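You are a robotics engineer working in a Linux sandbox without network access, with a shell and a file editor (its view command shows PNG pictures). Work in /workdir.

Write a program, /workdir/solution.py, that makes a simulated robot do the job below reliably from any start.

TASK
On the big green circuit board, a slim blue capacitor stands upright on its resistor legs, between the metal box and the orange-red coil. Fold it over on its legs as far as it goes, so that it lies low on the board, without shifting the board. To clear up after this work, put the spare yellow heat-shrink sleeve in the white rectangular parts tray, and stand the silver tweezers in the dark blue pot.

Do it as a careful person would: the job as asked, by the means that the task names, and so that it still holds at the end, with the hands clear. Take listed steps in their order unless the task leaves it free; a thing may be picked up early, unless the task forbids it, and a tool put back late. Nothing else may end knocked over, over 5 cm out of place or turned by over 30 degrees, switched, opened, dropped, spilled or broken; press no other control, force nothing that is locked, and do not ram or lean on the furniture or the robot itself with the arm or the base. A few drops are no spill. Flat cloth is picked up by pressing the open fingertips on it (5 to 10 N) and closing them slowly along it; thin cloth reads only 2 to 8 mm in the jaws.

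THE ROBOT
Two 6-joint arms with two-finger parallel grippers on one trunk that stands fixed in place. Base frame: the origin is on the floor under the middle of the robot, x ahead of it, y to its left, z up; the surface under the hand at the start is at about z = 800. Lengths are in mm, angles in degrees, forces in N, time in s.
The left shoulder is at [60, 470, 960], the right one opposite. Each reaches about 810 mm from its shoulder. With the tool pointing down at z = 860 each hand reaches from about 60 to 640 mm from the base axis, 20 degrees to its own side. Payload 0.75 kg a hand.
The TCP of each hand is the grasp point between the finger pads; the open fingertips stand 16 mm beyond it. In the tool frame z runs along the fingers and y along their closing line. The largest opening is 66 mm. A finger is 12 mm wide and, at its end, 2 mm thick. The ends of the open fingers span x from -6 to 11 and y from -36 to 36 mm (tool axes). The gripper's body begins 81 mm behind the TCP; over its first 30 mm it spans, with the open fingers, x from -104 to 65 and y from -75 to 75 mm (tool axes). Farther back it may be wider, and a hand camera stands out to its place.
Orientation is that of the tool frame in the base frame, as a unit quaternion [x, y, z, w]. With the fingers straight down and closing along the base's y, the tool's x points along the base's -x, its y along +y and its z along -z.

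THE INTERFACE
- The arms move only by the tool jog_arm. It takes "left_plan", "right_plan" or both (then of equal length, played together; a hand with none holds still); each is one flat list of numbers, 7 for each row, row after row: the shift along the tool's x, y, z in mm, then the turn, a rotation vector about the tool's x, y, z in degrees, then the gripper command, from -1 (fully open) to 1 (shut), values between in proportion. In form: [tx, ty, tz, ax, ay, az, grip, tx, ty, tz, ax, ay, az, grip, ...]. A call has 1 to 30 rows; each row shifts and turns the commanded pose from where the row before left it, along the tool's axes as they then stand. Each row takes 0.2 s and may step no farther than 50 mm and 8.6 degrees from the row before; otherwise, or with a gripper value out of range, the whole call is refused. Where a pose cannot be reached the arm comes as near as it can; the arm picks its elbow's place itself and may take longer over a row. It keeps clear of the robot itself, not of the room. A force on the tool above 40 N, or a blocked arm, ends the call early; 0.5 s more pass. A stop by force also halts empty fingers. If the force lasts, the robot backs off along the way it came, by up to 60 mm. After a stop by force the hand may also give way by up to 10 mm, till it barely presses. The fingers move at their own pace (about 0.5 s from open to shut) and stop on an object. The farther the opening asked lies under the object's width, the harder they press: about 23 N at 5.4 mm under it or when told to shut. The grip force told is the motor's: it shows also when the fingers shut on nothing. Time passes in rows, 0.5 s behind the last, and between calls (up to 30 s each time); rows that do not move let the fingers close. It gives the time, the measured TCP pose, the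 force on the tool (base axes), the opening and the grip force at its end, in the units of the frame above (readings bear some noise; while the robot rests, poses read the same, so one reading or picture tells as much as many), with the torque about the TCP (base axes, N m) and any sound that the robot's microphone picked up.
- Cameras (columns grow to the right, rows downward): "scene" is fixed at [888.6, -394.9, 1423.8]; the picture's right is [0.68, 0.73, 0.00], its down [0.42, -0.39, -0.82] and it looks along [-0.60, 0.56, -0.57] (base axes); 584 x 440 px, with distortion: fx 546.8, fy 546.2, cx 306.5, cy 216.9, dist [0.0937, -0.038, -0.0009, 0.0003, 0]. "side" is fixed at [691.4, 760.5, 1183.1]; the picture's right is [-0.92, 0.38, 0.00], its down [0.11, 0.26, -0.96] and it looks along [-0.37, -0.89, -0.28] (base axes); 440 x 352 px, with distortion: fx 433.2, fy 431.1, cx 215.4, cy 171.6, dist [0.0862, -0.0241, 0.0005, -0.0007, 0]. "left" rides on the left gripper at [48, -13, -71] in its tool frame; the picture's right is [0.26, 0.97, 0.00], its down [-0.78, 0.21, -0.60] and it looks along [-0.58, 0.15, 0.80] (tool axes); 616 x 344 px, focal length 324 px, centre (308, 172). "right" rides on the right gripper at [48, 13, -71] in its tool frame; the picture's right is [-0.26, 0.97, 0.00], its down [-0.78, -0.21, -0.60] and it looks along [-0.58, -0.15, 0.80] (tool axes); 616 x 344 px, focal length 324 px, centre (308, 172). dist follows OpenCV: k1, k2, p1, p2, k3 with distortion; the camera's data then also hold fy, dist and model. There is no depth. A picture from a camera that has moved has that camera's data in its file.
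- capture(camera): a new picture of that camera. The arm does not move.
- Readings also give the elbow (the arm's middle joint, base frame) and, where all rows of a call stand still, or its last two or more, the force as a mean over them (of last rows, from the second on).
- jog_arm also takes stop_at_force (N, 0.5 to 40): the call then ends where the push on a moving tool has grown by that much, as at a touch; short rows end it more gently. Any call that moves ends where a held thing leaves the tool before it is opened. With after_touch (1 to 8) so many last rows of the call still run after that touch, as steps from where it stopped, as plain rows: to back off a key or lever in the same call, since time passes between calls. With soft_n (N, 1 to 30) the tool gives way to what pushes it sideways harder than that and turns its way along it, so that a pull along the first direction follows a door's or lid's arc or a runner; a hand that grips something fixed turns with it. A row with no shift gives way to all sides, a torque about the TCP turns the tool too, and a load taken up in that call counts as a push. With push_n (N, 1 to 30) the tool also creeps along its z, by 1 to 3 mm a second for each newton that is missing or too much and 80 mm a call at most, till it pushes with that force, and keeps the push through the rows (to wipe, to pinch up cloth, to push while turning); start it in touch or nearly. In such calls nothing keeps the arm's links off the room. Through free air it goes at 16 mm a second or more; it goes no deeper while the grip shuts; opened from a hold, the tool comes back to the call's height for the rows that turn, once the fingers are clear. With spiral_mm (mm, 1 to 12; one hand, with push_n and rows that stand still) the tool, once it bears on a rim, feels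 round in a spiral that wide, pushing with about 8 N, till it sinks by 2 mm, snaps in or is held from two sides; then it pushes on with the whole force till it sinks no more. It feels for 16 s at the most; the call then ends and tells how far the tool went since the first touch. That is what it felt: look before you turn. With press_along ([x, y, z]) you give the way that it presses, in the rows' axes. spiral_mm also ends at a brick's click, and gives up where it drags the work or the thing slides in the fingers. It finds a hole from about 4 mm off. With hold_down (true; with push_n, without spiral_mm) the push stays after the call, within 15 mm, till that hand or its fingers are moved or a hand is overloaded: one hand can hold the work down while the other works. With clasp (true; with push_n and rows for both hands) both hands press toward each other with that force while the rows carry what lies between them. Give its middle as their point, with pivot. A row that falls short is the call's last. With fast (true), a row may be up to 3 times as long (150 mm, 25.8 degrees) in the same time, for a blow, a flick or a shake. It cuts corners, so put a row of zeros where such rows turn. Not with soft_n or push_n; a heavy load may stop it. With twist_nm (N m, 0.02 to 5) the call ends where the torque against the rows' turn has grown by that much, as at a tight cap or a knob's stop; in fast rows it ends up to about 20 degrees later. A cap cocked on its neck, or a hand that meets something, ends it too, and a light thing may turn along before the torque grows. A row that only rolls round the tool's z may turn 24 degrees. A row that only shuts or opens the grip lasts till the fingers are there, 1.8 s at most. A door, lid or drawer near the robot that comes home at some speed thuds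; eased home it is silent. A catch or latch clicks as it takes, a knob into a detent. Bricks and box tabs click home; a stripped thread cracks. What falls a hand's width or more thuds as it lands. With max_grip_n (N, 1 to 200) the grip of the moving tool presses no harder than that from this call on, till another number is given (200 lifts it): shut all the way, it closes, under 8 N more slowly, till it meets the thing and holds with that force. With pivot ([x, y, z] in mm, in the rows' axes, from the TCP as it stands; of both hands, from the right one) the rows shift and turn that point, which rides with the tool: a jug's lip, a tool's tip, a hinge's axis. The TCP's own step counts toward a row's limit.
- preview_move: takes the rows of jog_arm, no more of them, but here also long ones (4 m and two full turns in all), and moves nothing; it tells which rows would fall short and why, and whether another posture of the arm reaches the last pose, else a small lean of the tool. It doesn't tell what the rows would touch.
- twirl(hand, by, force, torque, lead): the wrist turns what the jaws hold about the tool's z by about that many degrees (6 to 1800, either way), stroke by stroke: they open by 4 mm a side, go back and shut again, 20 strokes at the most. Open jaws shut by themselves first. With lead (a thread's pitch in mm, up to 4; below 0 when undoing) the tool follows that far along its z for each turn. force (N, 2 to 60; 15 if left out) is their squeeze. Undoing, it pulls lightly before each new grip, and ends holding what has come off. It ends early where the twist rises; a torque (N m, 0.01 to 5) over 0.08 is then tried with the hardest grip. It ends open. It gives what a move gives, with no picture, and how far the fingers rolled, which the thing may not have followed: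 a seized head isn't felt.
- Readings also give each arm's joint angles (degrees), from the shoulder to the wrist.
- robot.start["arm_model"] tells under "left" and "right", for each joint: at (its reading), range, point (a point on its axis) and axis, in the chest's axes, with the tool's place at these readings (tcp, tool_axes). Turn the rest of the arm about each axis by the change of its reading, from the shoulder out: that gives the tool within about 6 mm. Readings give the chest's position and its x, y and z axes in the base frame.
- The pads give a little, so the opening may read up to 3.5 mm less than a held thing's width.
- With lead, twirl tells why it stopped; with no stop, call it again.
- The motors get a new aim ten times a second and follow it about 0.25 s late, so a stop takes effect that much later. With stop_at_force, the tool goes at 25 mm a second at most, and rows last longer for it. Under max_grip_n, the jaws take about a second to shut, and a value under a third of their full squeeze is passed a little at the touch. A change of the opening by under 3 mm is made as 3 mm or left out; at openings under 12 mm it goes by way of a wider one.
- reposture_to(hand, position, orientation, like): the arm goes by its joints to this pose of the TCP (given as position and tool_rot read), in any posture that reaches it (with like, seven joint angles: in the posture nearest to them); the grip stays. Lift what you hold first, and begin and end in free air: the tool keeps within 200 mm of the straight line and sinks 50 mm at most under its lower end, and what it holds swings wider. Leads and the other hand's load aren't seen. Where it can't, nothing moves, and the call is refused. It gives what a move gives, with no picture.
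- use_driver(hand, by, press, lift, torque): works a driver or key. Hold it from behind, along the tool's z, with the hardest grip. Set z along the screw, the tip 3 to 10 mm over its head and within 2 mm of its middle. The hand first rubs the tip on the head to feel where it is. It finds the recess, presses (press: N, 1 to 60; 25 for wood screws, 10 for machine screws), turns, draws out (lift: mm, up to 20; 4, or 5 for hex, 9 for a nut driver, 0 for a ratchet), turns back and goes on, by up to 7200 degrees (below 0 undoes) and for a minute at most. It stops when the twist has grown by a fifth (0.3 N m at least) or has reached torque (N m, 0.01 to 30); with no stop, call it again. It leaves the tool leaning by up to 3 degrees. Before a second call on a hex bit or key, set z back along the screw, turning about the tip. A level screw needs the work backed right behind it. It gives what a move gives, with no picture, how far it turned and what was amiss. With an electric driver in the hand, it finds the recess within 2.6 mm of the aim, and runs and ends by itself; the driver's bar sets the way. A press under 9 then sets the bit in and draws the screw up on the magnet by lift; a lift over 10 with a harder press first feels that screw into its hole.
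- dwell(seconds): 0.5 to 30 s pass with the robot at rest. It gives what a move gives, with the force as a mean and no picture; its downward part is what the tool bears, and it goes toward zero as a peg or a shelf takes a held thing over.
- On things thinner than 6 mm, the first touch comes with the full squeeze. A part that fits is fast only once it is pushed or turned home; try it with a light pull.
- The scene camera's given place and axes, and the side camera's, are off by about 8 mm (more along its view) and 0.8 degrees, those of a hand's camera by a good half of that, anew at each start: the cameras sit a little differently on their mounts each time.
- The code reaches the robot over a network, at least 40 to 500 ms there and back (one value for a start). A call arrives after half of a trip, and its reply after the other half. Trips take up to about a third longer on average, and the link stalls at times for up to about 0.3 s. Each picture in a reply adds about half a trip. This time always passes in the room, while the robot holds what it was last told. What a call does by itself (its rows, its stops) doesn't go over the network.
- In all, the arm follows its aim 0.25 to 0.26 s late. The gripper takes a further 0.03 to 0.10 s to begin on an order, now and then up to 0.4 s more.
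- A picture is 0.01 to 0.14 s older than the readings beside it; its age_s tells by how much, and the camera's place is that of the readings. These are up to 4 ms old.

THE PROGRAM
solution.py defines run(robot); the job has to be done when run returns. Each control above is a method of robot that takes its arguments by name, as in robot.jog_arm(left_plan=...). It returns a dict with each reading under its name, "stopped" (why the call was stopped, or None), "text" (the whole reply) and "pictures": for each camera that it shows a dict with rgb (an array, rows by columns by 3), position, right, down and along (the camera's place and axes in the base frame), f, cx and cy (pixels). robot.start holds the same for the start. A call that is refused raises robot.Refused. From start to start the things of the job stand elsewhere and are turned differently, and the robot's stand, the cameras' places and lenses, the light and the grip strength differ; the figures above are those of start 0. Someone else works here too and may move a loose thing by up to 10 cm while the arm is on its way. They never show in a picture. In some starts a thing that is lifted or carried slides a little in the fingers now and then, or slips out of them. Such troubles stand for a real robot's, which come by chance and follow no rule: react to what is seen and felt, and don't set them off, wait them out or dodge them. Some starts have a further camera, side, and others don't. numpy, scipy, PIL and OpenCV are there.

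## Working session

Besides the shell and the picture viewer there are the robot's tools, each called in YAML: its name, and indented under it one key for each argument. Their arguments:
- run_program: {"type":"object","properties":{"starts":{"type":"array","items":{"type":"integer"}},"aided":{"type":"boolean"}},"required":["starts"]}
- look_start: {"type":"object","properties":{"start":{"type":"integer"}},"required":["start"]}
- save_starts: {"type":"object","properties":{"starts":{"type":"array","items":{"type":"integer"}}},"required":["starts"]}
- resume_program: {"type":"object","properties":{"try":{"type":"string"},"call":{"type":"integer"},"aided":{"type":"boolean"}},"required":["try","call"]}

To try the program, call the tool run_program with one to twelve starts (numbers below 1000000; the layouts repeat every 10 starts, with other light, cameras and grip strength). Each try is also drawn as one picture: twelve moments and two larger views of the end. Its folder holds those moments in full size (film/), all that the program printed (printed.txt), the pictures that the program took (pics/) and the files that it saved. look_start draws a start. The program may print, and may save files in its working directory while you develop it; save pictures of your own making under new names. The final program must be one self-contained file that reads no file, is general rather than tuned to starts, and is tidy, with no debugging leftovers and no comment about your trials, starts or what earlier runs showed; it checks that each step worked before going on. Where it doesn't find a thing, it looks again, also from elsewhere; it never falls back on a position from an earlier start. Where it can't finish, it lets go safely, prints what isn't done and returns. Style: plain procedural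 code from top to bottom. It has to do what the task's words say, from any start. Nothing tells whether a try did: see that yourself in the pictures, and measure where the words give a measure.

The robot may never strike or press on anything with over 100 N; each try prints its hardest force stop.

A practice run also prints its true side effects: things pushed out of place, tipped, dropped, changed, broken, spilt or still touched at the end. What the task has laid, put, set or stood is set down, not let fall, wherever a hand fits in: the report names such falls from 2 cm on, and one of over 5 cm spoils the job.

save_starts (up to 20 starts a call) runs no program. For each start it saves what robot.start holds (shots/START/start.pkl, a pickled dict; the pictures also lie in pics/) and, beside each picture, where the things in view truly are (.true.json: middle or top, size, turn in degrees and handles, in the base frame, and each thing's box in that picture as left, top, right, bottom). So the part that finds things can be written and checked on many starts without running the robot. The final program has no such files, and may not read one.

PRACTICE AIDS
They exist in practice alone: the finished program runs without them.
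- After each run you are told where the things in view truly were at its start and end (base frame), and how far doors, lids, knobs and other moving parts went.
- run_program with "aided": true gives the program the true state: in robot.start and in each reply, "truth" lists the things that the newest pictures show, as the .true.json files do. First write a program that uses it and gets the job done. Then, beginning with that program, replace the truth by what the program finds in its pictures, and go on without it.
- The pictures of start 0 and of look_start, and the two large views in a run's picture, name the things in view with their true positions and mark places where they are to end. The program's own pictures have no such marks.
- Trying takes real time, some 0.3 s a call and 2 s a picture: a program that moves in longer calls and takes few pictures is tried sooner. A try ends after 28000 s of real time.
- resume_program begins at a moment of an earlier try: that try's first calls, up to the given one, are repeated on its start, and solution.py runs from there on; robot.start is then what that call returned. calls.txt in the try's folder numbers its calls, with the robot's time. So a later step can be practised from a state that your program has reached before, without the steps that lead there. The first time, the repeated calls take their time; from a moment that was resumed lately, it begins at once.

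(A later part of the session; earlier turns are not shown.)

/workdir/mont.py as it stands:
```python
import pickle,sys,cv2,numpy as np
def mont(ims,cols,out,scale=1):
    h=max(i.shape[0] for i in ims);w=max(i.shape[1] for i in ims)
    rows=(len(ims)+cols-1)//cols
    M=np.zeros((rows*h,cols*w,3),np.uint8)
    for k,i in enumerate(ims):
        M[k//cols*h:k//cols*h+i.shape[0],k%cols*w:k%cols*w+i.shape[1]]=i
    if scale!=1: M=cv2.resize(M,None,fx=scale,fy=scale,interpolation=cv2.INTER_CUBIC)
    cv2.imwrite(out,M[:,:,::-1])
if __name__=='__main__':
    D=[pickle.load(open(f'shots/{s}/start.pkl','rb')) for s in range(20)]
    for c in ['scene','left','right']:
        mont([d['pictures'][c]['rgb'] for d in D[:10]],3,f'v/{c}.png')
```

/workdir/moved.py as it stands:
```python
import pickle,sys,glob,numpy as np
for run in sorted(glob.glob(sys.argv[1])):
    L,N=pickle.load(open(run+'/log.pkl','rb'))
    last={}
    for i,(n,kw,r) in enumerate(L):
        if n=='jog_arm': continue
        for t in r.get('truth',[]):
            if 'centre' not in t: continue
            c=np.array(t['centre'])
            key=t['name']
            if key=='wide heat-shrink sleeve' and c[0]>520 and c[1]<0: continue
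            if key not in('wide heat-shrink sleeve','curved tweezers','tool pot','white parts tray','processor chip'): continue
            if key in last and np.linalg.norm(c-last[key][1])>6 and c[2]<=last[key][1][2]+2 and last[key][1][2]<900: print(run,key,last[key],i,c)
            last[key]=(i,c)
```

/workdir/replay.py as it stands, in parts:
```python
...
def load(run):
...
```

```bash
cd /workdir && cat src/c_fold.py src/e_main.py src/dev.py src/exp1.py
```

```text
# ---------------------------------------------------------------- looking for things

SLEEVE = SimpleNamespace(name="sleeve", find=find_sleeve, least=0.55, look_from=20.0, closed=3.5, thinnest=4.8)
TWEEZERS = SimpleNamespace(name="tweezers", find=find_tweezers, least=0.6, look_from=46.0, closed=0.0, thinnest=0.7)
TRAY = SimpleNamespace(name="tray", find=find_tray, least=0.45)
POT = SimpleNamespace(name="pot", find=find_pot, least=0.75)
CLOSE_STATIONS = [(175, -20), (170, 30), (180, 70)]


def nearer_arm(arm, place):
    return min((arm, arm.other), key=lambda each: np.linalg.norm(each.shoulder - place))


def locate_board(arm):
    """The board as the fixed cameras show it, or else as the hand's camera does from here and there."""
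    views = fixed_views(arm.robot)
    for y in (0, 200, -200, 400, -400):
        board = find_board(views)
        if board is not None:
            return board
        park(arm.other)
        views = look_around(arm, np.array([560, y, BENCH_Z]), [(380, 0)]) or views
    raise Unfinished("the board cannot be found")


def survey(arm, board):
    """Views of the board from several sides, other ones each time, on which the arm is then calibrated."""
    park(arm.other)
    distance, aside = np.linalg.norm(level(board.place - arm.shoulder)) / 2, (0, 12, -12)[arm.surveys % 3]
    arm.surveys += 1
    stations = [(share * distance, bearing + aside) for share, bearing in ((1.2, 0), (1, -33), (0.88, 0), (1, 35))]
    views = [arm.first_view] + look_around(arm, board.place, stations)
    calibrate(arm, views)
    return views


def study_capacitor(arm, board):
    """Find the upright capacitor from afar and then from close by; it folds across the board's length."""
    views = survey(arm, board)
    board = find_board(views) or board
    rough = find_capacitor(views, board)
    close = [] if rough is None else look_around(arm, rough, CLOSE_STATIONS, 70)
    if len(close) > 1:
        calibrate(arm, views + close)
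        body, board = centre_capacitor(close, rough), find_board(views + close) or board
        foot, ahead = body - BODY_HEIGHT * UP, np.cross(board.along, UP) * np.sign(board.along @ (body - board.place))
        angle = fold_angle(close, foot, ahead)
        if angle is not None and abs(angle) < 8:
            return SimpleNamespace(foot=foot, ahead=ahead, aim=rough, views=close)
    raise Unfinished("the upright capacitor cannot be found")


def places_to_look(arm, kind):
    """Where a thing was seen last, where the fixed cameras suggest it, and then the bench piece by piece."""
    if kind.name in arm.seen:
        yield arm.seen[kind.name]
    park(arm)
    for match in sorted(map(kind.find, fixed_views(arm.robot)), key=lambda match: -match.score):
        yield match.place
    for x, y in product((370, 520), (0, 150, 300, -150, 450)):
        yield np.array([x, y * np.sign(arm.shoulder[1]), BENCH_Z])


def search(arm, kind):
    """Find a thing in the middle of a close view of this hand's camera."""
    for guess in places_to_look(arm, kind):
        place = guess
        for bearing in (0, 10, 50, -50):
            for view in look_around(arm, place, [(290, bearing)]):
                match = kind.find(view, place)
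                match.view = view
                if match.score > kind.least and np.linalg.norm(level(match.place - place)) < 35:
                    arm.seen[kind.name] = match.place
                    return match
                place = match.place if match.score > 0.7 * kind.least else None
            if place is None or np.linalg.norm(level(place - guess)) > 180:
                break
    raise Unfinished("the %s cannot be found" % kind.name)


def pot_points(pot):
    """Points on the pot's wall, for the hand to keep clear of."""
    ring = np.array([turn(angle * UP)[:, 0] for angle in range(0, 360, 6)])
    return np.vstack([pot.place + POT_RADIUS * ring - depth * UP for depth in range(0, 80, 10)])


def tray_points(tray):
    """Points on the tray's rim, for the hand to keep clear of."""
    ring = np.array([turn(angle * UP)[:, 0] for angle in range(0, 360, 6)])
    half_sides = np.array([tray.along / (TRAY_LENGTH / 2), np.cross(UP, tray.along) / (TRAY_WIDTH / 2)])
    return tray.place + ring / np.abs(ring @ half_sides.T).max(axis=1, keepdims=True)


def best_pose(arm, poses, opening, obstacles):
    """Of poses listed with their costs, the one that the hand reaches best and with room round it, or None."""
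    rated = []
    for cost, pose in poses:
        room = clearance(pose, opening, obstacles)
        joints = joints_for(arm, pose) if room > 1 else None
        if joints is not None:
            strain = (max(0, WELL_BENT - joints[2], joints[2] - 135) + max(0, 20 - abs(joints[4]))
                      + abs(joints[3]) / 8 + abs(joints[5]) / 40)
            rated.append((cost + strain + 3 * max(0, 10 - room), pose))
    return min(rated, key=lambda pair: pair[0], default=(np.inf, None))


# ---------------------------------------------------------------- folding the capacitor

HOLDING_FORCE, FOLDING_FORCE = 16.0, 13.0


def leaning_pose(place, toward, lean, drift=0.0, roll=0.0):
    """The fingertips at the place, swung by `lean` toward a direction and drifting to its left."""
    side = np.cross(UP, toward)
    along = unit(np.sin(np.radians(lean)) * toward + drift * side - np.cos(np.radians(lean)) * UP)
    across = unit(side - along * (side @ along))
    return make_pose(place, np.column_stack([np.cross(across, along), across, along]) @ turn(roll * UP))


def holding_pose(arm):
    """The pose of shut fingers on a bare patch of the board, as near the capacitor as the other hand lets them."""
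    park(arm.other)
    views = survey(arm, locate_board(arm))
    board, obstacles = find_board(views), pot_points(search(arm, POT))
    if board is None:
        raise Unfinished("the %s hand does not see the board" % arm.side)
    points = grid(board.place, [160, 160], 1.5)
    room = 1.5 * ndimage.distance_transform_edt(vote(views, "green", points) > 0.4)
    off_middle = (points - board.place) @ board.along * np.sign(board.along @ (arm.shoulder - board.place))
    costs = np.abs(off_middle - 75) / 3 + 5 * (12 - room).clip(0)
    chosen = (costs == ndimage.minimum_filter(costs, 9)) & (room > 7) & (off_middle > 68)
    poses = []
    for cost, spot in zip(costs[chosen], points[chosen]):
        for lean, swing, roll in product(range(14, 47, 2), range(-40, 41, 10), (-30, 0, 30)):
            pose = leaning_pose(spot, turn(swing * UP) @ unit(level(spot - arm.shoulder)), lean, roll=roll)
            if EASY_STRETCH - 8 < stretch(arm, pose) < EASY_STRETCH + 16:
                poses.append((cost + abs(swing) / 4 + abs(roll) / 15, pose))
    pose = best_pose(arm, poses, 0.0, obstacles)[1]
    if pose is None:
        raise Unfinished("the %s hand has no room to hold the board" % arm.side)
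    return pose


def rest_on_board(arm, pose):
    """Set the shut fingers down lightly, by lowering upper arm and forearm together. True if they are there."""
    joints, lowering = joints_for(arm, pose), np.array([0, 1.0, 0.6, 0, 0, 0])
    if not travel(arm, forward(arm, joints + arm.offsets - 3.5 * lowering)[0]):
        return False
    set_opening(arm, 0.0)
    move_joints(arm, [joints - 1.8 * lowering], pace=8, rests=3)
    view = look(arm)
    green, shown = sample(view, colour_map(view, "green"), grid(pose[:3, 3], [25, 25], 1.0))
    if np.sum(green * shown) < 0.2 * shown.sum():
        raise Unfinished("the board is no longer where it was")
    move_joints(arm, [joints - 0.7 * lowering], pace=8, rests=2)
    move_joints(arm, [joints], pace=4, push=-1.0 * UP)
    return distance_to(arm, pose) < 14


def on_lead(arm, capacitor, angle, radius):
    """The pose of the shut hand on the capacitor's free lead, when that is folded by this angle.

    The fingers' flat faces the arm at first. The hand leans away from the metal box, and leans ahead
    more as the fold goes on, so that shoulder and elbow each keep moving one way.
    """
    foot, ahead, side = capacitor.foot, capacitor.ahead, np.cross(UP, capacitor.ahead)
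    bearing = unit(level(foot - arm.shoulder)) @ side
    drift = np.sign(bearing) * np.interp(abs(bearing), [0.45, 0.51], [0.14, 0.2])
    last = leaning_pose(on_arc(foot, ahead, FULL_FOLD, 36), ahead, 38, drift)
    wanted_stretch = np.clip(stretch(arm, last), 576, 591) + 3.0 * (1 - angle / FULL_FOLD)
    place = on_arc(foot, ahead, angle, radius) + on_arc(LEAD_ASIDE * side, ahead, angle - 90, 2.0)
    roll = 90 - np.interp(angle, [0, 55], [35 * bearing, 0])
    leans = np.arange(50.0, 9.0, -2.0)
    stretches = [stretch(arm, leaning_pose(place, ahead, lean, drift, roll)) for lean in leans]
    return leaning_pose(place, ahead, np.interp(wanted_stretch, stretches, leans), drift, roll)


def look_at_capacitor(arm, capacitor, stations):
    """New close views of the capacitor, lined up with the first ones, and how far the board seems shifted."""
    views = look_around(arm, capacitor.aim, stations, 70)
    shifts = [line_up(view, capacitor.views, capacitor.foot + 3 * UP - 12 * capacitor.ahead) for view in views]
    views = [view for view, shift in zip(views, shifts) if shift is not None]
    if not views:
        raise Unfinished("the board is no longer where it was")
    return views, np.mean([shift for shift in shifts if shift is not None], axis=0)


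def reach_behind(arm, capacitor):
    """Bring the shut fingers behind the lead. True if they are there."""
    poses = [on_lead(arm, capacitor, capacitor.angle - back, radius)
             for back, radius in ((24, 76), (20, 59), (16, 50), (10, 45))]
    if not travel(arm, raised(arm, poses[0], 100), 100, rests=0):
        return False
    set_opening(arm, 0.0)
    if not (move(arm, poses[:2], pace=12, rests=2) and move(arm, poses[2:3], pace=5, rests=2)
            and move(arm, poses[3:], pace=4, rests=3)):
        return False
    settle(arm, poses[3], 7.0)
    return distance_to(arm, poses[3]) < 11


def fold_over(arm, capacitor):
    """Follow the lead through the rest of its fold in one go, and press it down at the end."""
    out = unit(level(capacitor.foot - arm.shoulder))
    angles = np.arange(FULL_FOLD, capacitor.angle - 6, -6.0)[::-1]
    poses = [on_lead(arm, capacitor, angle, np.interp(angle, [0, FULL_FOLD], [44, 42])) for angle in angles]
    pushes = [on_arc(0.0, out, angle + 105, np.interp(angle - capacitor.angle, [0, 15], [0, 3.5])) for angle in angles]
    move(arm, poses + poses[-1:], pace=11, rests=2, push=pushes + [on_arc(0.0, out, 175, FOLDING_FORCE)])


def lift_off(arm):
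    """Take any push off the fingers, lift them, and open them."""
    if hand_pose(arm)[2, 3] < BENCH_Z + 70:
        move(arm, [hand_pose(arm), raised(arm, hand_pose(arm), 75)], pace=12, rests=0)
    if arm.grip > -1.0:
        set_opening(arm, FULL_OPENING)


def fold_capacitor(arm):
    """Fold the capacitor with one hand while the other holds the board down, till it is seen to lie low."""
    board = locate_board(arm)
    pusher = nearer_arm(arm, board.place)
    holder = pusher.other
    first = study_capacitor(pusher, board)
    hold = holding_pose(holder)
    angle = 0.0
    for _ in range(4):
        park(pusher)
        pushed = False
        if rest_on_board(holder, hold):
            shift = look_at_capacitor(pusher, first, CLOSE_STATIONS[:1])[1]
            now = SimpleNamespace(foot=first.foot + shift, ahead=first.ahead, angle=angle)
            pushed = reach_behind(pusher, now) and any(press(holder, -HOLDING_FORCE * UP) for _ in range(3))
            if pushed:
                fold_over(pusher, now)
        lift_off(pusher)
        lift_off(holder)
        park(holder)
        before, angle = angle, fold_angle(look_at_capacitor(pusher, first, CLOSE_STATIONS)[0], first.foot, first.ahead)
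        if angle is None:
            raise Unfinished("the capacitor no longer shows in the pictures")
        if angle > FULL_FOLD - 2.6 or (pushed and min(before, angle) > FULL_FOLD - 7 and angle < before + 1):
            return True
    raise Unfinished("the capacitor is folded by only %.0f degrees" % angle)


# ---------------------------------------------------------------- the job

def clear_away(arm):
    """Lift and open both hands and park them, as far as that can be done."""
    for each, action in product((arm, arm.other), (lift_off, park)):
        try:
            action(each)
        except (Unfinished, arm.robot.Refused) as error:
            print("The %s arm could not be cleared away: %s" % (each.side, error))


def keep_trying(job, step, arm, tries):
    """Repeat a step till it sees its work done, changing hands where one cannot go on."""
    reason = "it was not seen to be done"
    for _ in range(tries):
        try:
            if step is not fold_capacitor:
                park(arm.other)
                if not arm.calibrated:
                    survey(arm, locate_board(arm))
            if step(arm):
                print("Done:", job)
                return
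            lift_off(arm)
        except (Unfinished, arm.robot.Refused) as error:
            reason, arm = error, arm.other
            clear_away(arm)
    print("Not done: %s (%s)" % (job, reason))


def run(robot):
    left, right = make_arm(robot, "left"), make_arm(robot, "right")
    left.other, right.other = right, left
    left.seen = right.seen = {}
    keep_trying("fold the capacitor over", fold_capacitor, left, 5)
    keep_trying("put the sleeve in the tray", put_sleeve_in_tray, left, 9)
    keep_trying("stand the tweezers in the pot", stand_tweezers_in_pot, left, 12)
    clear_away(left)

# ---- development helpers
import pickle, time
np.set_printoptions(precision=1,suppress=True,linewidth=200)
LOG=[];NOTES=[]
def say(*a):
    NOTES.append((len(LOG),)+a); print(len(LOG),*a)
def newest(name):
    for n,kw,r in LOG[::-1]:
        if n!='jog_arm':
            t=[t for t in r.get('truth',[]) if name in t['name'] and 'centre' in t]
            if t: return t[0]
def spy(name,after):
    f=globals()[name]
    def g(*a,**k):
        r=f(*a,**k)
        try: after(r,*a,**k)
        except Exception as e: print('spy',name,repr(e))
        return r
    globals()[name]=g
def err(arm,pose): return hand_pose(arm)[:3,3]-pose[:3,3]
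def cap():
    c=newest('upright blue'); return c and (c['now'],c['pivot'][:2])
spy('rest_on_board',lambda r,a,p:say('rest',r,err(a,p)))
spy('reach_behind',lambda r,a,c:say('behind',r,err(a,on_lead(a,c,c.angle-10,45))))
spy('fold_over',lambda r,a,c:say('end',err(a,on_lead(a,c,68,42))))
spy('fold_angle',lambda r,*a:len(LOG)>30 and say('angle',r,cap()))
spy('search',lambda r,a,k:NOTES.append((len(LOG),a.side[0],k.name,r.place[:2],r.score)))
def tilt():
    t=newest('curved'); return t and t['centre']
spy('shows_tweezers_in',lambda r,*a:say('in pot',r,tilt()))
SEEN=[]
def record(kind):
    f=kind.find
    def g(view,near=None):
        m=f(view,near)
        if view.arm is not None: SEEN.append((kind.name,len(LOG)-1,view.arm.side,view.pose.copy(),near,m.place,m.along,m.score))
        return m
    kind.find=g
for kind in (SLEEVE,TWEEZERS,TRAY,POT): record(kind)
spy('pick_up',lambda r,a,k,t,p,o:say('picked',r is not None,a.opening,None if r is None else ('z %.1f'%r[2,3],(r[:3,3]-t.place)[:2],round(np.degrees(np.arccos(-r[2,2]))))))
spy('follow_pot',lambda r,a,p:say('pot moved',p.place) if r else say('pot seen',round(p.from_afar.score,2),round(find_pot(make_view(LOG[-1][2]['pictures']['scene']),p.place).score,2)))
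spy('handier_place',lambda r,*a:say('handier',r))
_init=Unfinished.__init__
def _say_init(self,*a): say('unfinished',*a); _init(self,*a)
Unfinished.__init__=_say_init
_mj=move_joints
def move_joints(arm,waypoints,*a,**k):
    pts=[arm.joints]+list(waypoints)
    for p,q in zip(pts,pts[1:]):
        z=[forward(arm,j+arm.offsets)[0][2,3] for j in np.linspace(p,q,9)]
        if min(z)<min(z[0],z[-1])-28: say('sink',arm.side,round(z[0]),round(min(z)),round(z[-1]))
    return _mj(arm,waypoints,*a,**k)
spy('play',lambda r,a,*x,**k:r or say('STOP',a.side,(LOG[-1][2]['stopped'] or '')[:70] or [l[:110] for l in LOG[-1][2]['text'].split('\n') if 'reach' in l]))
job=run
def run(robot):
    for name in ('jog_arm','capture'):
        def mk(name,f):
            def g(**kw):
                r=f(**kw); LOG.append((name,kw,r)); return r
            return g
        setattr(robot,name,mk(name,getattr(robot,name)))
    LOG.append(('start',{},robot.start))
    try: job(robot)
    finally: pickle.dump((LOG,NOTES),open('log.pkl','wb'));pickle.dump(SEEN,open('seen.pkl','wb'))

def in_hand(arm):
    r=arm.robot.capture(camera='scene');t=[t for t in r['truth'] if 'curved' in t['name']]
    if not t: return None
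    h=hand_pose(arm);return (np.array(t[0]['centre'])-h[:3,3])@h[:3,:3]
def job(robot):
    left, right = make_arm(robot, "left"), make_arm(robot, "right")
    left.other, right.other = right, left
    left.seen = right.seen = {}
    arm=left;park(right);survey(arm,locate_board(arm))
    pot=search(arm,POT);obstacles = np.vstack([pot_points(pot), tray_points(search(arm, TRAY))])
    for offset,lean in [(-39,0),(-25,0),(-12,0),(-12,-24),(-25,-12)]*2:
        tw=search(arm,TWEEZERS)
        pose=grasp_pose(arm,[(offset,1,lean)],tw,obstacles)[1]
        if pose is None: print(offset,lean,'no pose');continue
        g=pick_up(arm,TWEEZERS,tw,pose,obstacles)
        if g is None: print(offset,lean,'FAILED');continue
        ops=[arm.opening];out=unit(level(g[:3,3]-arm.shoulder))
        up=make_pose(level(g[:3,3])+950*UP,hand_axes(out))
        move(arm,[raised(arm,g,150),raised(arm,up,150)],pace=30,rests=2);ops.append(arm.opening)
        flat=make_pose(up[:3,3]+50*UP+60*out,hand_axes(out,out,75))
        move(arm,[flat],pace=30,rests=2);ops.append(arm.opening)
        for k in range(3):
            if is_holding(arm,TWEEZERS):
                move(arm,[shifted(flat,-30*UP),flat,shifted(flat,30*out),flat,raised(arm,up,190),flat],pace=40,rests=2);ops.append(arm.opening)
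        print(offset,lean,ops,'in hand',in_hand(arm),'want',np.array([-offset,0,0])@turn([0,-lean,0]))
        move(arm,[raised(arm,up,150)],pace=30)
        put_back(arm,TWEEZERS,g);lift_off(arm)
```

```bash
cd /workdir && ls; ls runs | tail -20; cat runs/029*13/printed.txt; cat runs/029*15/printed.txt; cat calls.py lastpics.py replay.py; python -c "
import json,glob
f=sorted(glob.glob('shots/0/pics/*scene*.true.json'))[0]
for t in json.load(open(f)) if isinstance(json.load(open(f)),list) else json.load(open(f)).get('things',json.load(open(f))): print(t)
"
```

```text
align.py
an2.py
an3.py
an4.py
an5.py
an6.py
build.sh
calls.py
e1.py
e10.py
e11.py
e12.py
e13.py
e14.py
e15.py
e2.py
e3.py
e4.py
e5.py
e6.py
e7.py
e8.py
e9.py
ev_cal.py
fake.py
foldviews.pkl
geo.py
kin.py
lastpics.py
lib0.py
map.pkl
map0.pkl
mont.py
moved.py
o0.txt
o1.txt
pics
pots.pkl
replay.py
runs
sfm.py
shots
solution.py
src
src_old
src_old2
start0
stiff.py
sub.py
summ.py
t1.py
t10.py
t11.py
t12.py
t13.py
t14.py
t15.py
t16.py
t17.py
t18.py
t19.py
t2.py
t20.py
t21.py
t22.py
t23.py
t24.py
t25.py
t26.py
t27.py
t28.py
t29.py
t3.py
t30.py
t31.py
t32.py
t33.py
t34.py
t35.py
t36.py
t37.py
t38.py
t39.py
t4.py
t40.py
t41.py
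t42.py
t43.py
t44.py
t45.py
t46.py
t47.py
t48.py
t49.py
t5.py
t50.py
t6.py
t7.py
t8.py
t9.py
track.py
twviews.pkl
v
023_start4
023_start8
023_start9
024_start8
025_start8
026_start8
027_start10
027_start11
027_start12
027_start16
027_start17
027_start18
028_start13
028_start14
028_start15
028_start19
028_start21
028_start22
029_start13
029_start15
35 picked True 7.5 ('z 802.1', array([-24.7, -31.4]), 0)
37 sink left 1000 958 990
37 sink left 990 958 1000
39 sink left 1000 958 990
39 sink left 990 958 1000
41 sink left 1000 958 990
41 sink left 990 958 1000
-39 0 [7.5, 7.5, 7.3, 6.6, 6.6, 6.6] in hand [34.3 -2.2 24.6] want [39.  0.  0.]
46 STOP left stopped in row 20 (left hand): the held thing left the tool; the comma
68 picked True 8.1 ('z 801.5', array([-19.8, -18.5]), 0)
70 sink left 1000 958 990
70 sink left 990 958 1000
72 sink left 1000 958 990
72 sink left 990 958 1000
74 sink left 1000 958 990
74 sink left 990 958 1000
-25 0 [8.1, 8.1, 8.1, 8.1, 8.1, 8.1] in hand [29.2 -3.  -7.7] want [25.  0.  0.]
101 picked True 8.8 ('z 801.4', array([-8.4, -9.2]), 0)
103 sink left 1000 958 990
103 sink left 990 958 1000
105 sink left 1000 958 990
105 sink left 990 958 1000
107 sink left 1000 958 990
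107 sink left 990 958 1000
-12 0 [8.8, 8.8, 8.8, 8.6, 8.6, 8.1] in hand [16.5 -2.8 -6.1] want [12.  0.  0.]
111 STOP left stopped in row 11 (left hand): the held thing left the tool; the comma
-12 -24 no pose
-25 -12 no pose
-39 0 no pose
-25 0 no pose
-12 0 no pose
-12 -24 no pose
-25 -12 no pose
36 picked True 7.4 ('z 798.6', array([-37.5,   9.4]), 0)
38 STOP left stopped in row 14 (left hand): the held thing left the tool; the comma
-39 0 [7.4, 7.4, 0.0] in hand [205.7  40.8   5.1] want [39.  0.  0.]
54 picked True 8.2 ('z 798.6', array([-23.7,   7.3]), 0)
56 sink left 1000 958 990
56 sink left 990 958 1000
57 STOP left stopped in row 18 (left hand): the held thing left the tool; the comma
-25 0 [8.2, 7.7, 7.7, 0.0] in hand [ 64.8 -15.4 137.3] want [25.  0.  0.]
-12 0 no pose
-12 -24 no pose
-25 -12 no pose
-39 0 no pose
-25 0 no pose
-12 0 no pose
-12 -24 no pose
-25 -12 no pose
import pickle,sys,numpy as np
np.set_printoptions(precision=1,suppress=True,linewidth=200)
L,extra=pickle.load(open(sys.argv[1]+'/log.pkl','rb'))
a=int(sys.argv[2]) if len(sys.argv)>2 else 0; b=int(sys.argv[3]) if len(sys.argv)>3 else 999
for i,(n,kw,r) in enumerate(L):
    if n!='jog_arm' or not a<=i<=b: continue
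    h='left' if 'left_plan' in kw else 'right'
    print(i,f"{r['time']:.1f}",h[0],len(kw[h+'_plan'])//7,r[h+'_position'],np.array(r[h+'_joint angles'])[[0,1,3,4,5,6]],'F',r[h+'_contact_force'],'op',r[h+'_opening'],r[h+'_grasp_force'],r['stopped'] or '',[l for l in r['text'].split('\n')[1:] if not l.startswith(('right_','left_','chest','left joints','right joints','stopped'))] or '')
import pickle,sys,cv2
from mont import mont
L,_=pickle.load(open(sys.argv[1]+'/log.pkl','rb'));a,b=int(sys.argv[2]),int(sys.argv[3]);cams=sys.argv[4].split(',') if len(sys.argv)>4 else None
ims=[]
for i,(n,kw,r) in enumerate(L):
    if n=='capture' and a<=i<=b and (not cams or kw['camera'] in cams):
        im=r['pictures'][kw['camera']]['rgb'].copy();cv2.putText(im,str(i),(5,20),0,0.6,(255,0,0),2);ims.append(im)
mont(ims,min(3,len(ims)),'v/a.png')
import pickle,time,sys
exec(open('/workdir/src/a_core.py').read())
import sfm
np.set_printoptions(precision=1,suppress=True,linewidth=200)
def load(run):
    L,extra=pickle.load(open(run+'/log.pkl','rb'))
    rb=SimpleNamespace(start=L[0][2]);A={h:make_arm(rb,h) for h in('left','right')};A["left"].other,A["right"].other=A["right"],A["left"]
    V={h:[make_view(rb.start['pictures'][h],A[h])] for h in A}
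    for i,(n,kw,r) in enumerate(L[1:]):
        if n=='jog_arm':
            for h in A: take_readings(A[h],r)
        elif kw['camera'] in A:
            v=make_view(r['pictures'][kw['camera']],A[kw['camera']]);v.truth=r.get('truth');v.call=i+1;V[kw['camera']].append(v)
    return rb,A,V
{'name': 'upright blue capacitor', 'centre': [663.0, 161.0, 824.0], 'handles': [[663.0, 162.0, 828.0]], 'moves': 'turns', 'axis': [0.0, 1.0, 0.0], 'pivot': [663.0, 157.0, 806.0], 'now': -0.0, 'shut_open': [0.0, 68.0], 'box': [481, 316, 489, 334]}
{'name': 'wide heat-shrink sleeve', 'centre': [410.0, 270.0, 803.0], 'size': [7.0, 7.0, 32.0], 'yaw': -90.0, 'tilt': 90, 'foot_top_z': [800.0, 807.0], 'box': [385, 228, 401, 239]}
{'name': 'white parts tray', 'top': [380.0, 150.0, 803.0], 'size': [76.0, 102.0], 'yaw': -90.0}
{'name': 'curved tweezers', 'centre': [357.0, 31.0, 801.0], 'size': [121.0, 10.0, 2.0], 'yaw': 173.0, 'tilt': 0, 'foot_top_z': [800.0, 802.0], 'box': [255, 258, 294, 301]}
{'name': 'tool pot', 'centre': [443.0, -106.0, 840.0], 'size': [80.0, 80.0, 80.0], 'yaw': 17.0, 'tilt': 0, 'foot_top_z': [800.0, 880.0], 'box': [207, 292, 268, 375]}
{'name': 'tweezers leaf', 'centre': [357.0, 31.0, 805.0], 'moves': 'turns', 'axis': [-0.11, -0.99, 0.0], 'pivot': [318.0, 36.0, 802.0], 'now': 5.0, 'shut_open': [5.0, 0.0], 'box': [261, 265, 294, 296]}
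{'name': 'cement resistor', 'centre': [362.0, 150.0, 806.0], 'size': [45.0, 6.0, 6.0], 'yaw': -96.0, 'tilt': 0, 'foot_top_z': [803.0, 809.0], 'box': [319, 243, 337, 252]}
{'name': 'cement resistor', 'centre': [386.0, 150.0, 806.0], 'size': [45.0, 6.0, 6.0], 'yaw': -82.0, 'tilt': 0, 'foot_top_z': [803.0, 809.0], 'box': [331, 248, 345, 260]}
{'name': 'one-amp ceramic fuse', 'centre': [416.0, 166.0, 806.0], 'size': [20.0, 5.0, 5.0], 'yaw': -90.0, 'tilt': 0, 'foot_top_z': [803.0, 808.0], 'box': [352, 255, 362, 262]}
{'name': 'white parts tray', 'centre': [380.0, 150.0, 807.0], 'size': [84.0, 110.0, 14.0], 'yaw': -90.0, 'tilt': 0, 'foot_top_z': [800.0, 814.0], 'box': [299, 227, 374, 280]}
{'name': 'two-amp ceramic fuse', 'centre': [410.0, 136.0, 806.0], 'size': [20.0, 5.0, 5.0], 'yaw': -70.0, 'tilt': 0, 'foot_top_z': [803.0, 808.0], 'box': [339, 260, 346, 269]}
{'name': 'fine heat-shrink sleeve', 'centre': [510.0, -2.0, 803.0], 'size': [2.0, 2.0, 22.0], 'yaw': -15.0, 'tilt': 90, 'foot_top_z': [802.0, 804.0]}
{'name': 'wide heat-shrink sleeve', 'centre': [534.0, -72.0, 805.0], 'size': [7.0, 7.0, 32.0], 'yaw': -80.0, 'tilt': 90, 'foot_top_z': [802.0, 809.0], 'box': [290, 367, 312, 384]}
{'name': 'thin heat-shrink sleeve', 'centre': [538.0, -2.0, 803.0], 'size': [3.0, 3.0, 26.0], 'yaw': -70.0, 'tilt': 90, 'foot_top_z': [802.0, 805.0], 'box': [331, 346, 348, 356]}
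{'name': 'solid-core audio wire', 'centre': [581.0, -122.0, 803.0], 'size': [79.0, 20.0, 2.0], 'yaw': -90.0, 'tilt': 0, 'foot_top_z': [802.0, 803.0], 'box': [277, 399, 314, 447]}
{'name': 'processor chip', 'centre': [600.0, 8.0, 811.0], 'size': [52.0, 15.0, 3.0], 'yaw': -90.0, 'tilt': 0, 'foot_top_z': [810.0, 813.0], 'box': [360, 356, 393, 385]}
```

```bash
cd /workdir && ls runs/029_start13 runs/029_start13/film; python calls.py runs/029_start13 26 48; python calls.py runs/029_start13 100 125; python moved.py 'runs/029*'
```

```text
runs/029_start13:
calls.txt
film
film.png
log.pkl
pics
printed.txt
seen.pkl
solution.py

runs/029_start13/film:
00_0s.png
01_19s.png
02_32s.png
03_56s.png
04_83s.png
05_108s.png
06_135s.png
07_157s.png
08_203s.png
09_246s.png
10_300s.png
11_349s.png
27 62.4 l 19 [332.2, 54.7, 917.6] [ 57.   31.2  71.9  -0.7  77.5 -69.6] F [1.8, -3.3, 6.1] op 66.0 0.0  
29 65.6 l 3 [331.9, 55.1, 916.1] [ 57.   31.4  72.   -0.6  77.5 -69.6] F [-4.9, 5.6, 2.2] op 23.3 0.1  
30 68.6 l 12 [275.8, -6.3, 825.1] [ 65.6  43.3  68.7   0.   69.2 -61.1] F [2.8, -5.1, 5.0] op 23.3 0.0  
31 70.3 l 6 [276.3, -6.9, 816.8] [ 65.6  44.2  68.8   0.   68.2 -61.1] F [1.4, -2.7, 8.1] op 23.1 0.1  
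32 71.9 l 5 [276.8, -7.3, 816.7] [ 65.6  44.2  68.9  -0.2  68.  -61.1] F [3.1, -9.5, 13.9] op 22.2 0.0  
33 73.3 l 3 [277.5, -8.2, 817.1] [ 65.7  44.1  69.   -0.3  67.6 -60.9] F [2.6, -5.9, 12.2] op 7.5 23.1  
34 75.1 l 6 [278.6, -6.5, 840.6] [ 65.6  42.4  67.2  -0.8  71.7 -60.9] F [4.4, -9.2, -6.6] op 7.5 23.0  
35 79.4 l 19 [278.9, -9.0, 962.0] [65.6 37.9 51.7 -0.3 91.7  5. ] F [-8.2, 16.8, -3.1] op 7.5 22.8  
36 83.2 l 16 [300.4, -48.2, 1006.3] [ 65.1  14.9 110.5  -0.4 -19.6   5.9] F [7.8, -14.5, -3.3] op 7.3 23.0  
37 89.8 l 30 [303.2, -62.7, 969.8] [65.4 27.  74.3  0.4 47.9  5.5] F [9.1, -20.9, 1.3] op 6.6 22.9  
38 92.4 l 10 [299.9, -48.9, 1004.8] [ 65.5  15.1 110.6   2.7 -20.    3.4] F [8.8, -13.7, -3.9] op 6.6 23.1  
39 99.1 l 30 [305.7, -61.8, 968.8] [65.3 27.1 74.4 -0.3 47.7  5.2] F [8.8, -21.3, 2.2] op 6.6 23.2  
40 101.7 l 10 [300.0, -50.2, 1004.5] [ 65.4  15.3 110.3   1.5 -19.9   3.3] F [8.8, -14.1, -3.6] op 6.6 22.7  
41 108.3 l 30 [309.3, -58.3, 968.3] [65.1 26.7 75.1 -1.5 47.4  6.3] F [9.5, -20.9, 0.6] op 6.6 22.5  
42 110.8 l 10 [301.0, -47.5, 1003.4] [ 65.   15.1 110.7  -0.3 -19.9   5.1] F [8.1, -14.1, -3.8] op 6.6 23.3  
44 114.5 l 15 [285.3, -6.5, 962.3] [65.3 38.  51.5 -1.5 91.8  6.4] F [-10.3, 24.0, -5.8] op 6.6 23.2  
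45 119.2 l 21 [279.2, -9.0, 836.6] [ 65.6  42.7  67.6  -0.5  70.2 -60.7] F [2.4, -5.0, 1.0] op 0.0 17.5 stopped in row 20 (left hand): the held thing left the tool; the commanded pose is now the measured one 
46 123.2 l 17 [278.2, -8.4, 843.4] [ 65.6  41.6  68.2  -0.2  70.2 -60.9] F [2.2, -3.5, 5.9] op 0.0 17.3  
47 125.0 l 6 [277.8, -7.8, 890.2] [ 65.5  38.6  64.4  -0.2  77.3 -60.9] F [-0.6, 0.4, -8.8] op 0.0 17.4  
48 126.6 l 3 [277.6, -8.9, 893.3] [ 65.6  38.3  64.4  -0.2  77.2 -60.7] F [0.4, -1.3, -5.2] op 65.6 0.1  
100 275.5 l 6 [307.1, 1.5, 844.9] [ 62.2  43.1  65.1  -0.1  72.9 -69.9] F [-1.0, 1.7, -9.3] op 8.8 22.8  
101 280.2 l 20 [308.6, -2.1, 964.2] [62.2 39.7 48.3  0.  93.1  5.2] F [-3.2, 4.8, 1.9] op 8.8 23.1  
102 284.0 l 16 [333.5, -37.1, 1009.0] [ 61.7  15.4 109.3  -0.2 -18.9   5.6] F [8.8, -14.9, -4.5] op 8.8 23.3  
103 290.6 l 30 [335.5, -49.1, 970.7] [61.9 27.2 73.8  0.4 47.9  4.8] F [10.9, -21.3, 1.4] op 8.6 23.1  
104 293.2 l 10 [331.5, -37.9, 1006.7] [ 61.9  15.6 109.4  -0.1 -19.    5.2] F [9.2, -14.8, -3.9] op 8.6 22.8  
105 299.8 l 30 [336.8, -49.4, 969.4] [61.9 27.5 73.7  0.4 47.7  5. ] F [11.7, -21.0, 0.2] op 8.6 23.0  
106 302.3 l 10 [331.6, -38.4, 1005.8] [ 61.8  15.8 109.4  -0.5 -19.4   6.1] F [9.8, -14.7, -3.3] op 8.6 22.9  
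107 308.9 l 30 [334.1, -48.8, 968.8] [62.  27.3 74.   0.7 48.   4.9] F [10.9, -20.6, 2.0] op 8.1 23.1  
108 311.5 l 10 [330.2, -38.8, 1003.3] [ 61.9  16.  109.6  -0.9 -19.9   6.5] F [8.6, -15.2, -4.2] op 8.1 23.0  
110 314.9 l 15 [327.8, -39.6, 946.4] [62.  33.  65.6  1.  62.3  4.6] F [1.4, -2.4, 1.4] op 0.0 17.7 stopped in row 11 (left hand): the held thing left the tool; the commanded pose is now the measured one 
111 316.5 l 3 [327.9, -39.6, 946.4] [62.  33.  65.6  1.  62.3  4.6] F [0.3, 0.4, 0.4] op 65.8 0.1  
112 319.7 l 13 [240.4, 49.2, 962.5] [66.8 21.3 79.3 -0.1 79.9  9.6] F [8.7, -17.3, -0.3] op 65.8 0.0  
114 324.3 l 10 [200.1, 5.7, 963.3] [73.2 27.7 69.  -0.1 84.8 21.8] F [-4.6, 19.7, -4.4] op 65.8 0.1  
116 328.5 l 9 [213.2, 16.0, 960.7] [71.3 26.2 71.9  0.2 82.9 10. ] F [6.7, -21.3, 2.5] op 65.8 0.1  
118 332.6 l 8 [217.4, 19.2, 962.0] [70.9 26.  72.  -0.3 83.4  9.3] F [-0.2, -3.1, -7.2] op 65.8 0.1  
120 336.6 l 8 [218.0, 17.6, 965.8] [70.7 26.1 71.1  0.2 83.9  9.8] F [-5.8, 14.7, -2.6] op 65.8 0.1  
122 340.7 l 8 [218.3, 16.4, 964.2] [70.8 26.1 71.4 -0.1 83.3  9.4] F [1.9, -2.4, 5.3] op 65.8 0.0  
124 344.8 l 8 [214.6, 18.0, 960.9] [71.  26.2 71.9  0.2 83.3  9.5] F [-0.2, -0.5, 2.3] op 65.8 0.1  
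runs/029_start13 tool pot (26, array([424.,  44., 840.])) 28 [368. -22. 840.]
runs/029_start13 tool pot (61, array([368., -22., 840.])) 76 [377. -22. 840.]
runs/029_start13 tool pot (94, array([377., -22., 840.])) 109 [388. -26. 840.]
runs/029_start15 curved tweezers (29, array([361.,  -8., 801.])) 38 [372.  12. 801.]
```

```bash
cd /workdir && python lastpics.py runs/029_start13 20 130 scene
```

```text
(no output)
```

```bash
cd /workdir && cat moved.py; python moved.py 'runs/02[1-8]*' | grep -v -e tweezers -e 'wide heat' ; python calls.py runs/029_start13 14 30; cat runs/029_start13/calls.txt | sed -n 20,32p
```

```text
import pickle,sys,glob,numpy as np
for run in sorted(glob.glob(sys.argv[1])):
    L,N=pickle.load(open(run+'/log.pkl','rb'))
    last={}
    for i,(n,kw,r) in enumerate(L):
        if n=='jog_arm': continue
        for t in r.get('truth',[]):
            if 'centre' not in t: continue
            c=np.array(t['centre'])
            key=t['name']
            if key=='wide heat-shrink sleeve' and c[0]>520 and c[1]<0: continue
            if key not in('wide heat-shrink sleeve','curved tweezers','tool pot','white parts tray','processor chip'): continue
            if key in last and np.linalg.norm(c-last[key][1])>6 and c[2]<=last[key][1][2]+2 and last[key][1][2]<900: print(run,key,last[key],i,c)
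            last[key]=(i,c)
15 32.1 l 22 [296.3, 118.9, 1042.3] [56.2 13.5 75.7 -0.2 92.3 10.2] F [-8.4, 14.5, -7.9] op 66.0 0.0  
17 36.6 l 18 [317.9, 471.2, 1051.6] [ -0.7 -18.6 110.8   0.5  88.6   4.2] F [12.3, -1.5, 6.0] op 66.0 0.1  
20 42.3 l 18 [259.0, 217.6, 978.7] [ 51.7  -4.5 111.1   0.   74.1  11.9] F [-0.5, 2.9, 3.5] op 66.0 0.1  
22 46.6 l 15 [318.2, 469.9, 1054.9] [ -0.4 -18.7 110.3   0.5  88.9   4.6] F [11.1, -1.4, 1.7] op 66.0 0.0  
25 56.0 l 23 [202.2, 121.7, 964.9] [ 68.2   6.4 100.4  -0.8  74.2  11.2] F [-3.6, 13.1, -3.0] op 66.0 0.0  
27 62.4 l 19 [332.2, 54.7, 917.6] [ 57.   31.2  71.9  -0.7  77.5 -69.6] F [1.8, -3.3, 6.1] op 66.0 0.0  
29 65.6 l 3 [331.9, 55.1, 916.1] [ 57.   31.4  72.   -0.6  77.5 -69.6] F [-4.9, 5.6, 2.2] op 23.3 0.1  
30 68.6 l 12 [275.8, -6.3, 825.1] [ 65.6  43.3  68.7   0.   69.2 -61.1] F [2.8, -5.1, 5.0] op 23.3 0.0  
20 42.3 s jog_arm
21 42.4 s capture
22 46.6 s jog_arm
23 46.7 s capture
24 46.8 s capture
25 56.0 s jog_arm
26 56.1 s capture
27 62.4 s jog_arm
28 62.5 s capture
29 65.6 s jog_arm
30 68.6 s jog_arm
31 70.3 s jog_arm
32 71.9 s jog_armTraceback (most recent call last):
  File "/workdir/moved.py", line 3, in <module>
    L,N=pickle.load(open(run+'/log.pkl','rb'))
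    ^^^
ValueError: too many values to unpack (expected 2)
```

View /workdir/runs/029_start13/film.png

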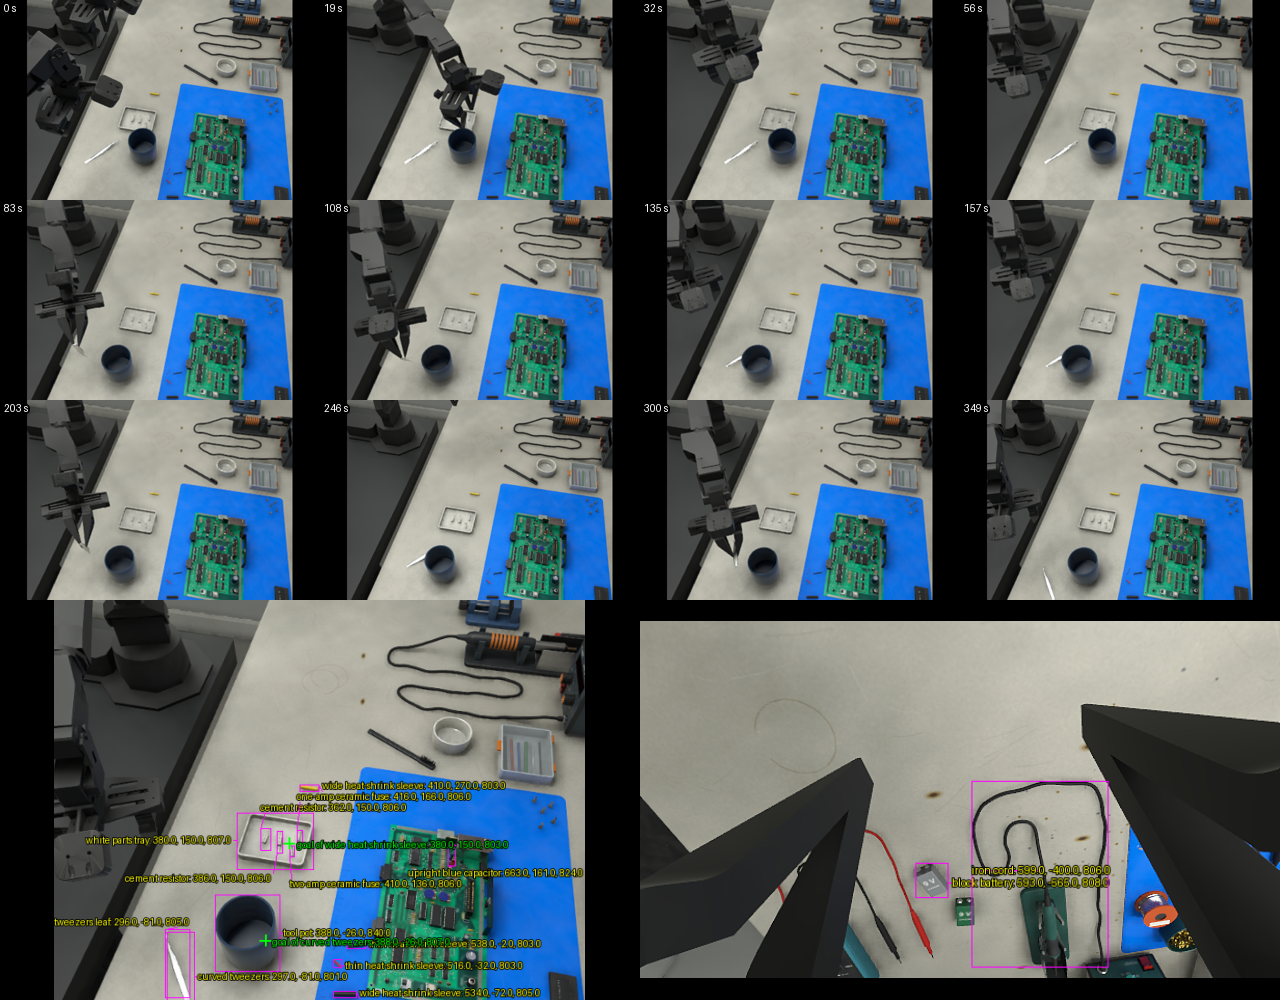

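```bash
cd /workdir && python moved.py 'runs/02[3-8]*' | grep -v -e 'wide heat' | cut -c1-150 | head -60
```

```text
runs/023_start12 tool pot (122, array([ 406., -245.,  840.])) 135 [ 415. -244.  840.]
runs/023_start17 curved tweezers (115, array([299.,  35., 801.])) 133 [256.  35. 801.]
runs/023_start17 curved tweezers (176, array([254.,  37., 801.])) 195 [248.  38. 801.]Traceback (most recent call last):
  File "/workdir/moved.py", line 3, in <module>
    L,N=pickle.load(open(run+'/log.pkl','rb'))
                    ~~~~^^^^^^^^^^^^^^^^^^^^^
FileNotFoundError: [Errno 2] No such file or directory: 'runs/024_start8/log.pkl'
```

```bash
cd /workdir && python moved.py 'runs/02[5-8]*' | grep -v -e 'wide heat' | cut -c1-150 | head -60; cat runs/028_start21/printed.txt | head -60
```

```text
40 rest True [ 0.6 -0.3  2.7]
47 behind True [0.8 1.7 1. ]
49 end [-5.2 -3.5 -2.7]
60 angle 67.5 (68.0, [662.0, 156.0])
Done: fold the capacitor over
79 picked True 6.2 ('z 799.7', array([-0.1, -1.2]), 0)
Done: put the sleeve in the tray
110 picked True 7.3 ('z 801.9', array([-34.1,  -9.1]), 1)
112 STOP left stopped in row 10 (left hand): the held thing left the tool; the comma
114 sink left 1017 976 1012
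116 in pot False [319.0, -198.0, 805.0]
118 in pot False [319.0, -198.0, 805.0]
120 in pot False [319.0, -198.0, 805.0]
129 unfinished the left hand is badly placed for the tweezers and the pot
146 picked True 3.6 ('z 798.4', array([-34.3,  13.2]), 1)
149 pot seen 0.95 0.95
158 in pot False [388.0, -66.0, 862.0]
160 in pot False [388.0, -66.0, 862.0]
162 in pot False [388.0, -66.0, 862.0]
214 unfinished the tweezers cannot be found
253 unfinished the tweezers cannot be found
306 unfinished the tweezers cannot be found
347 unfinished the tweezers cannot be found
400 unfinished the tweezers cannot be found
441 unfinished the tweezers cannot be found
494 unfinished the tweezers cannot be found
535 unfinished the tweezers cannot be found
588 unfinished the tweezers cannot be found
Not done: stand the tweezers in the pot (the tweezers cannot be found)Traceback (most recent call last):
  File "/workdir/moved.py", line 3, in <module>
    L,N=pickle.load(open(run+'/log.pkl','rb'))
                    ~~~~^^^^^^^^^^^^^^^^^^^^^
FileNotFoundError: [Errno 2] No such file or directory: 'runs/025_start8/log.pkl'
```

```bash
cd /workdir && python lastpics.py runs/028_start21 155 162
```

```text
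(no output)
```

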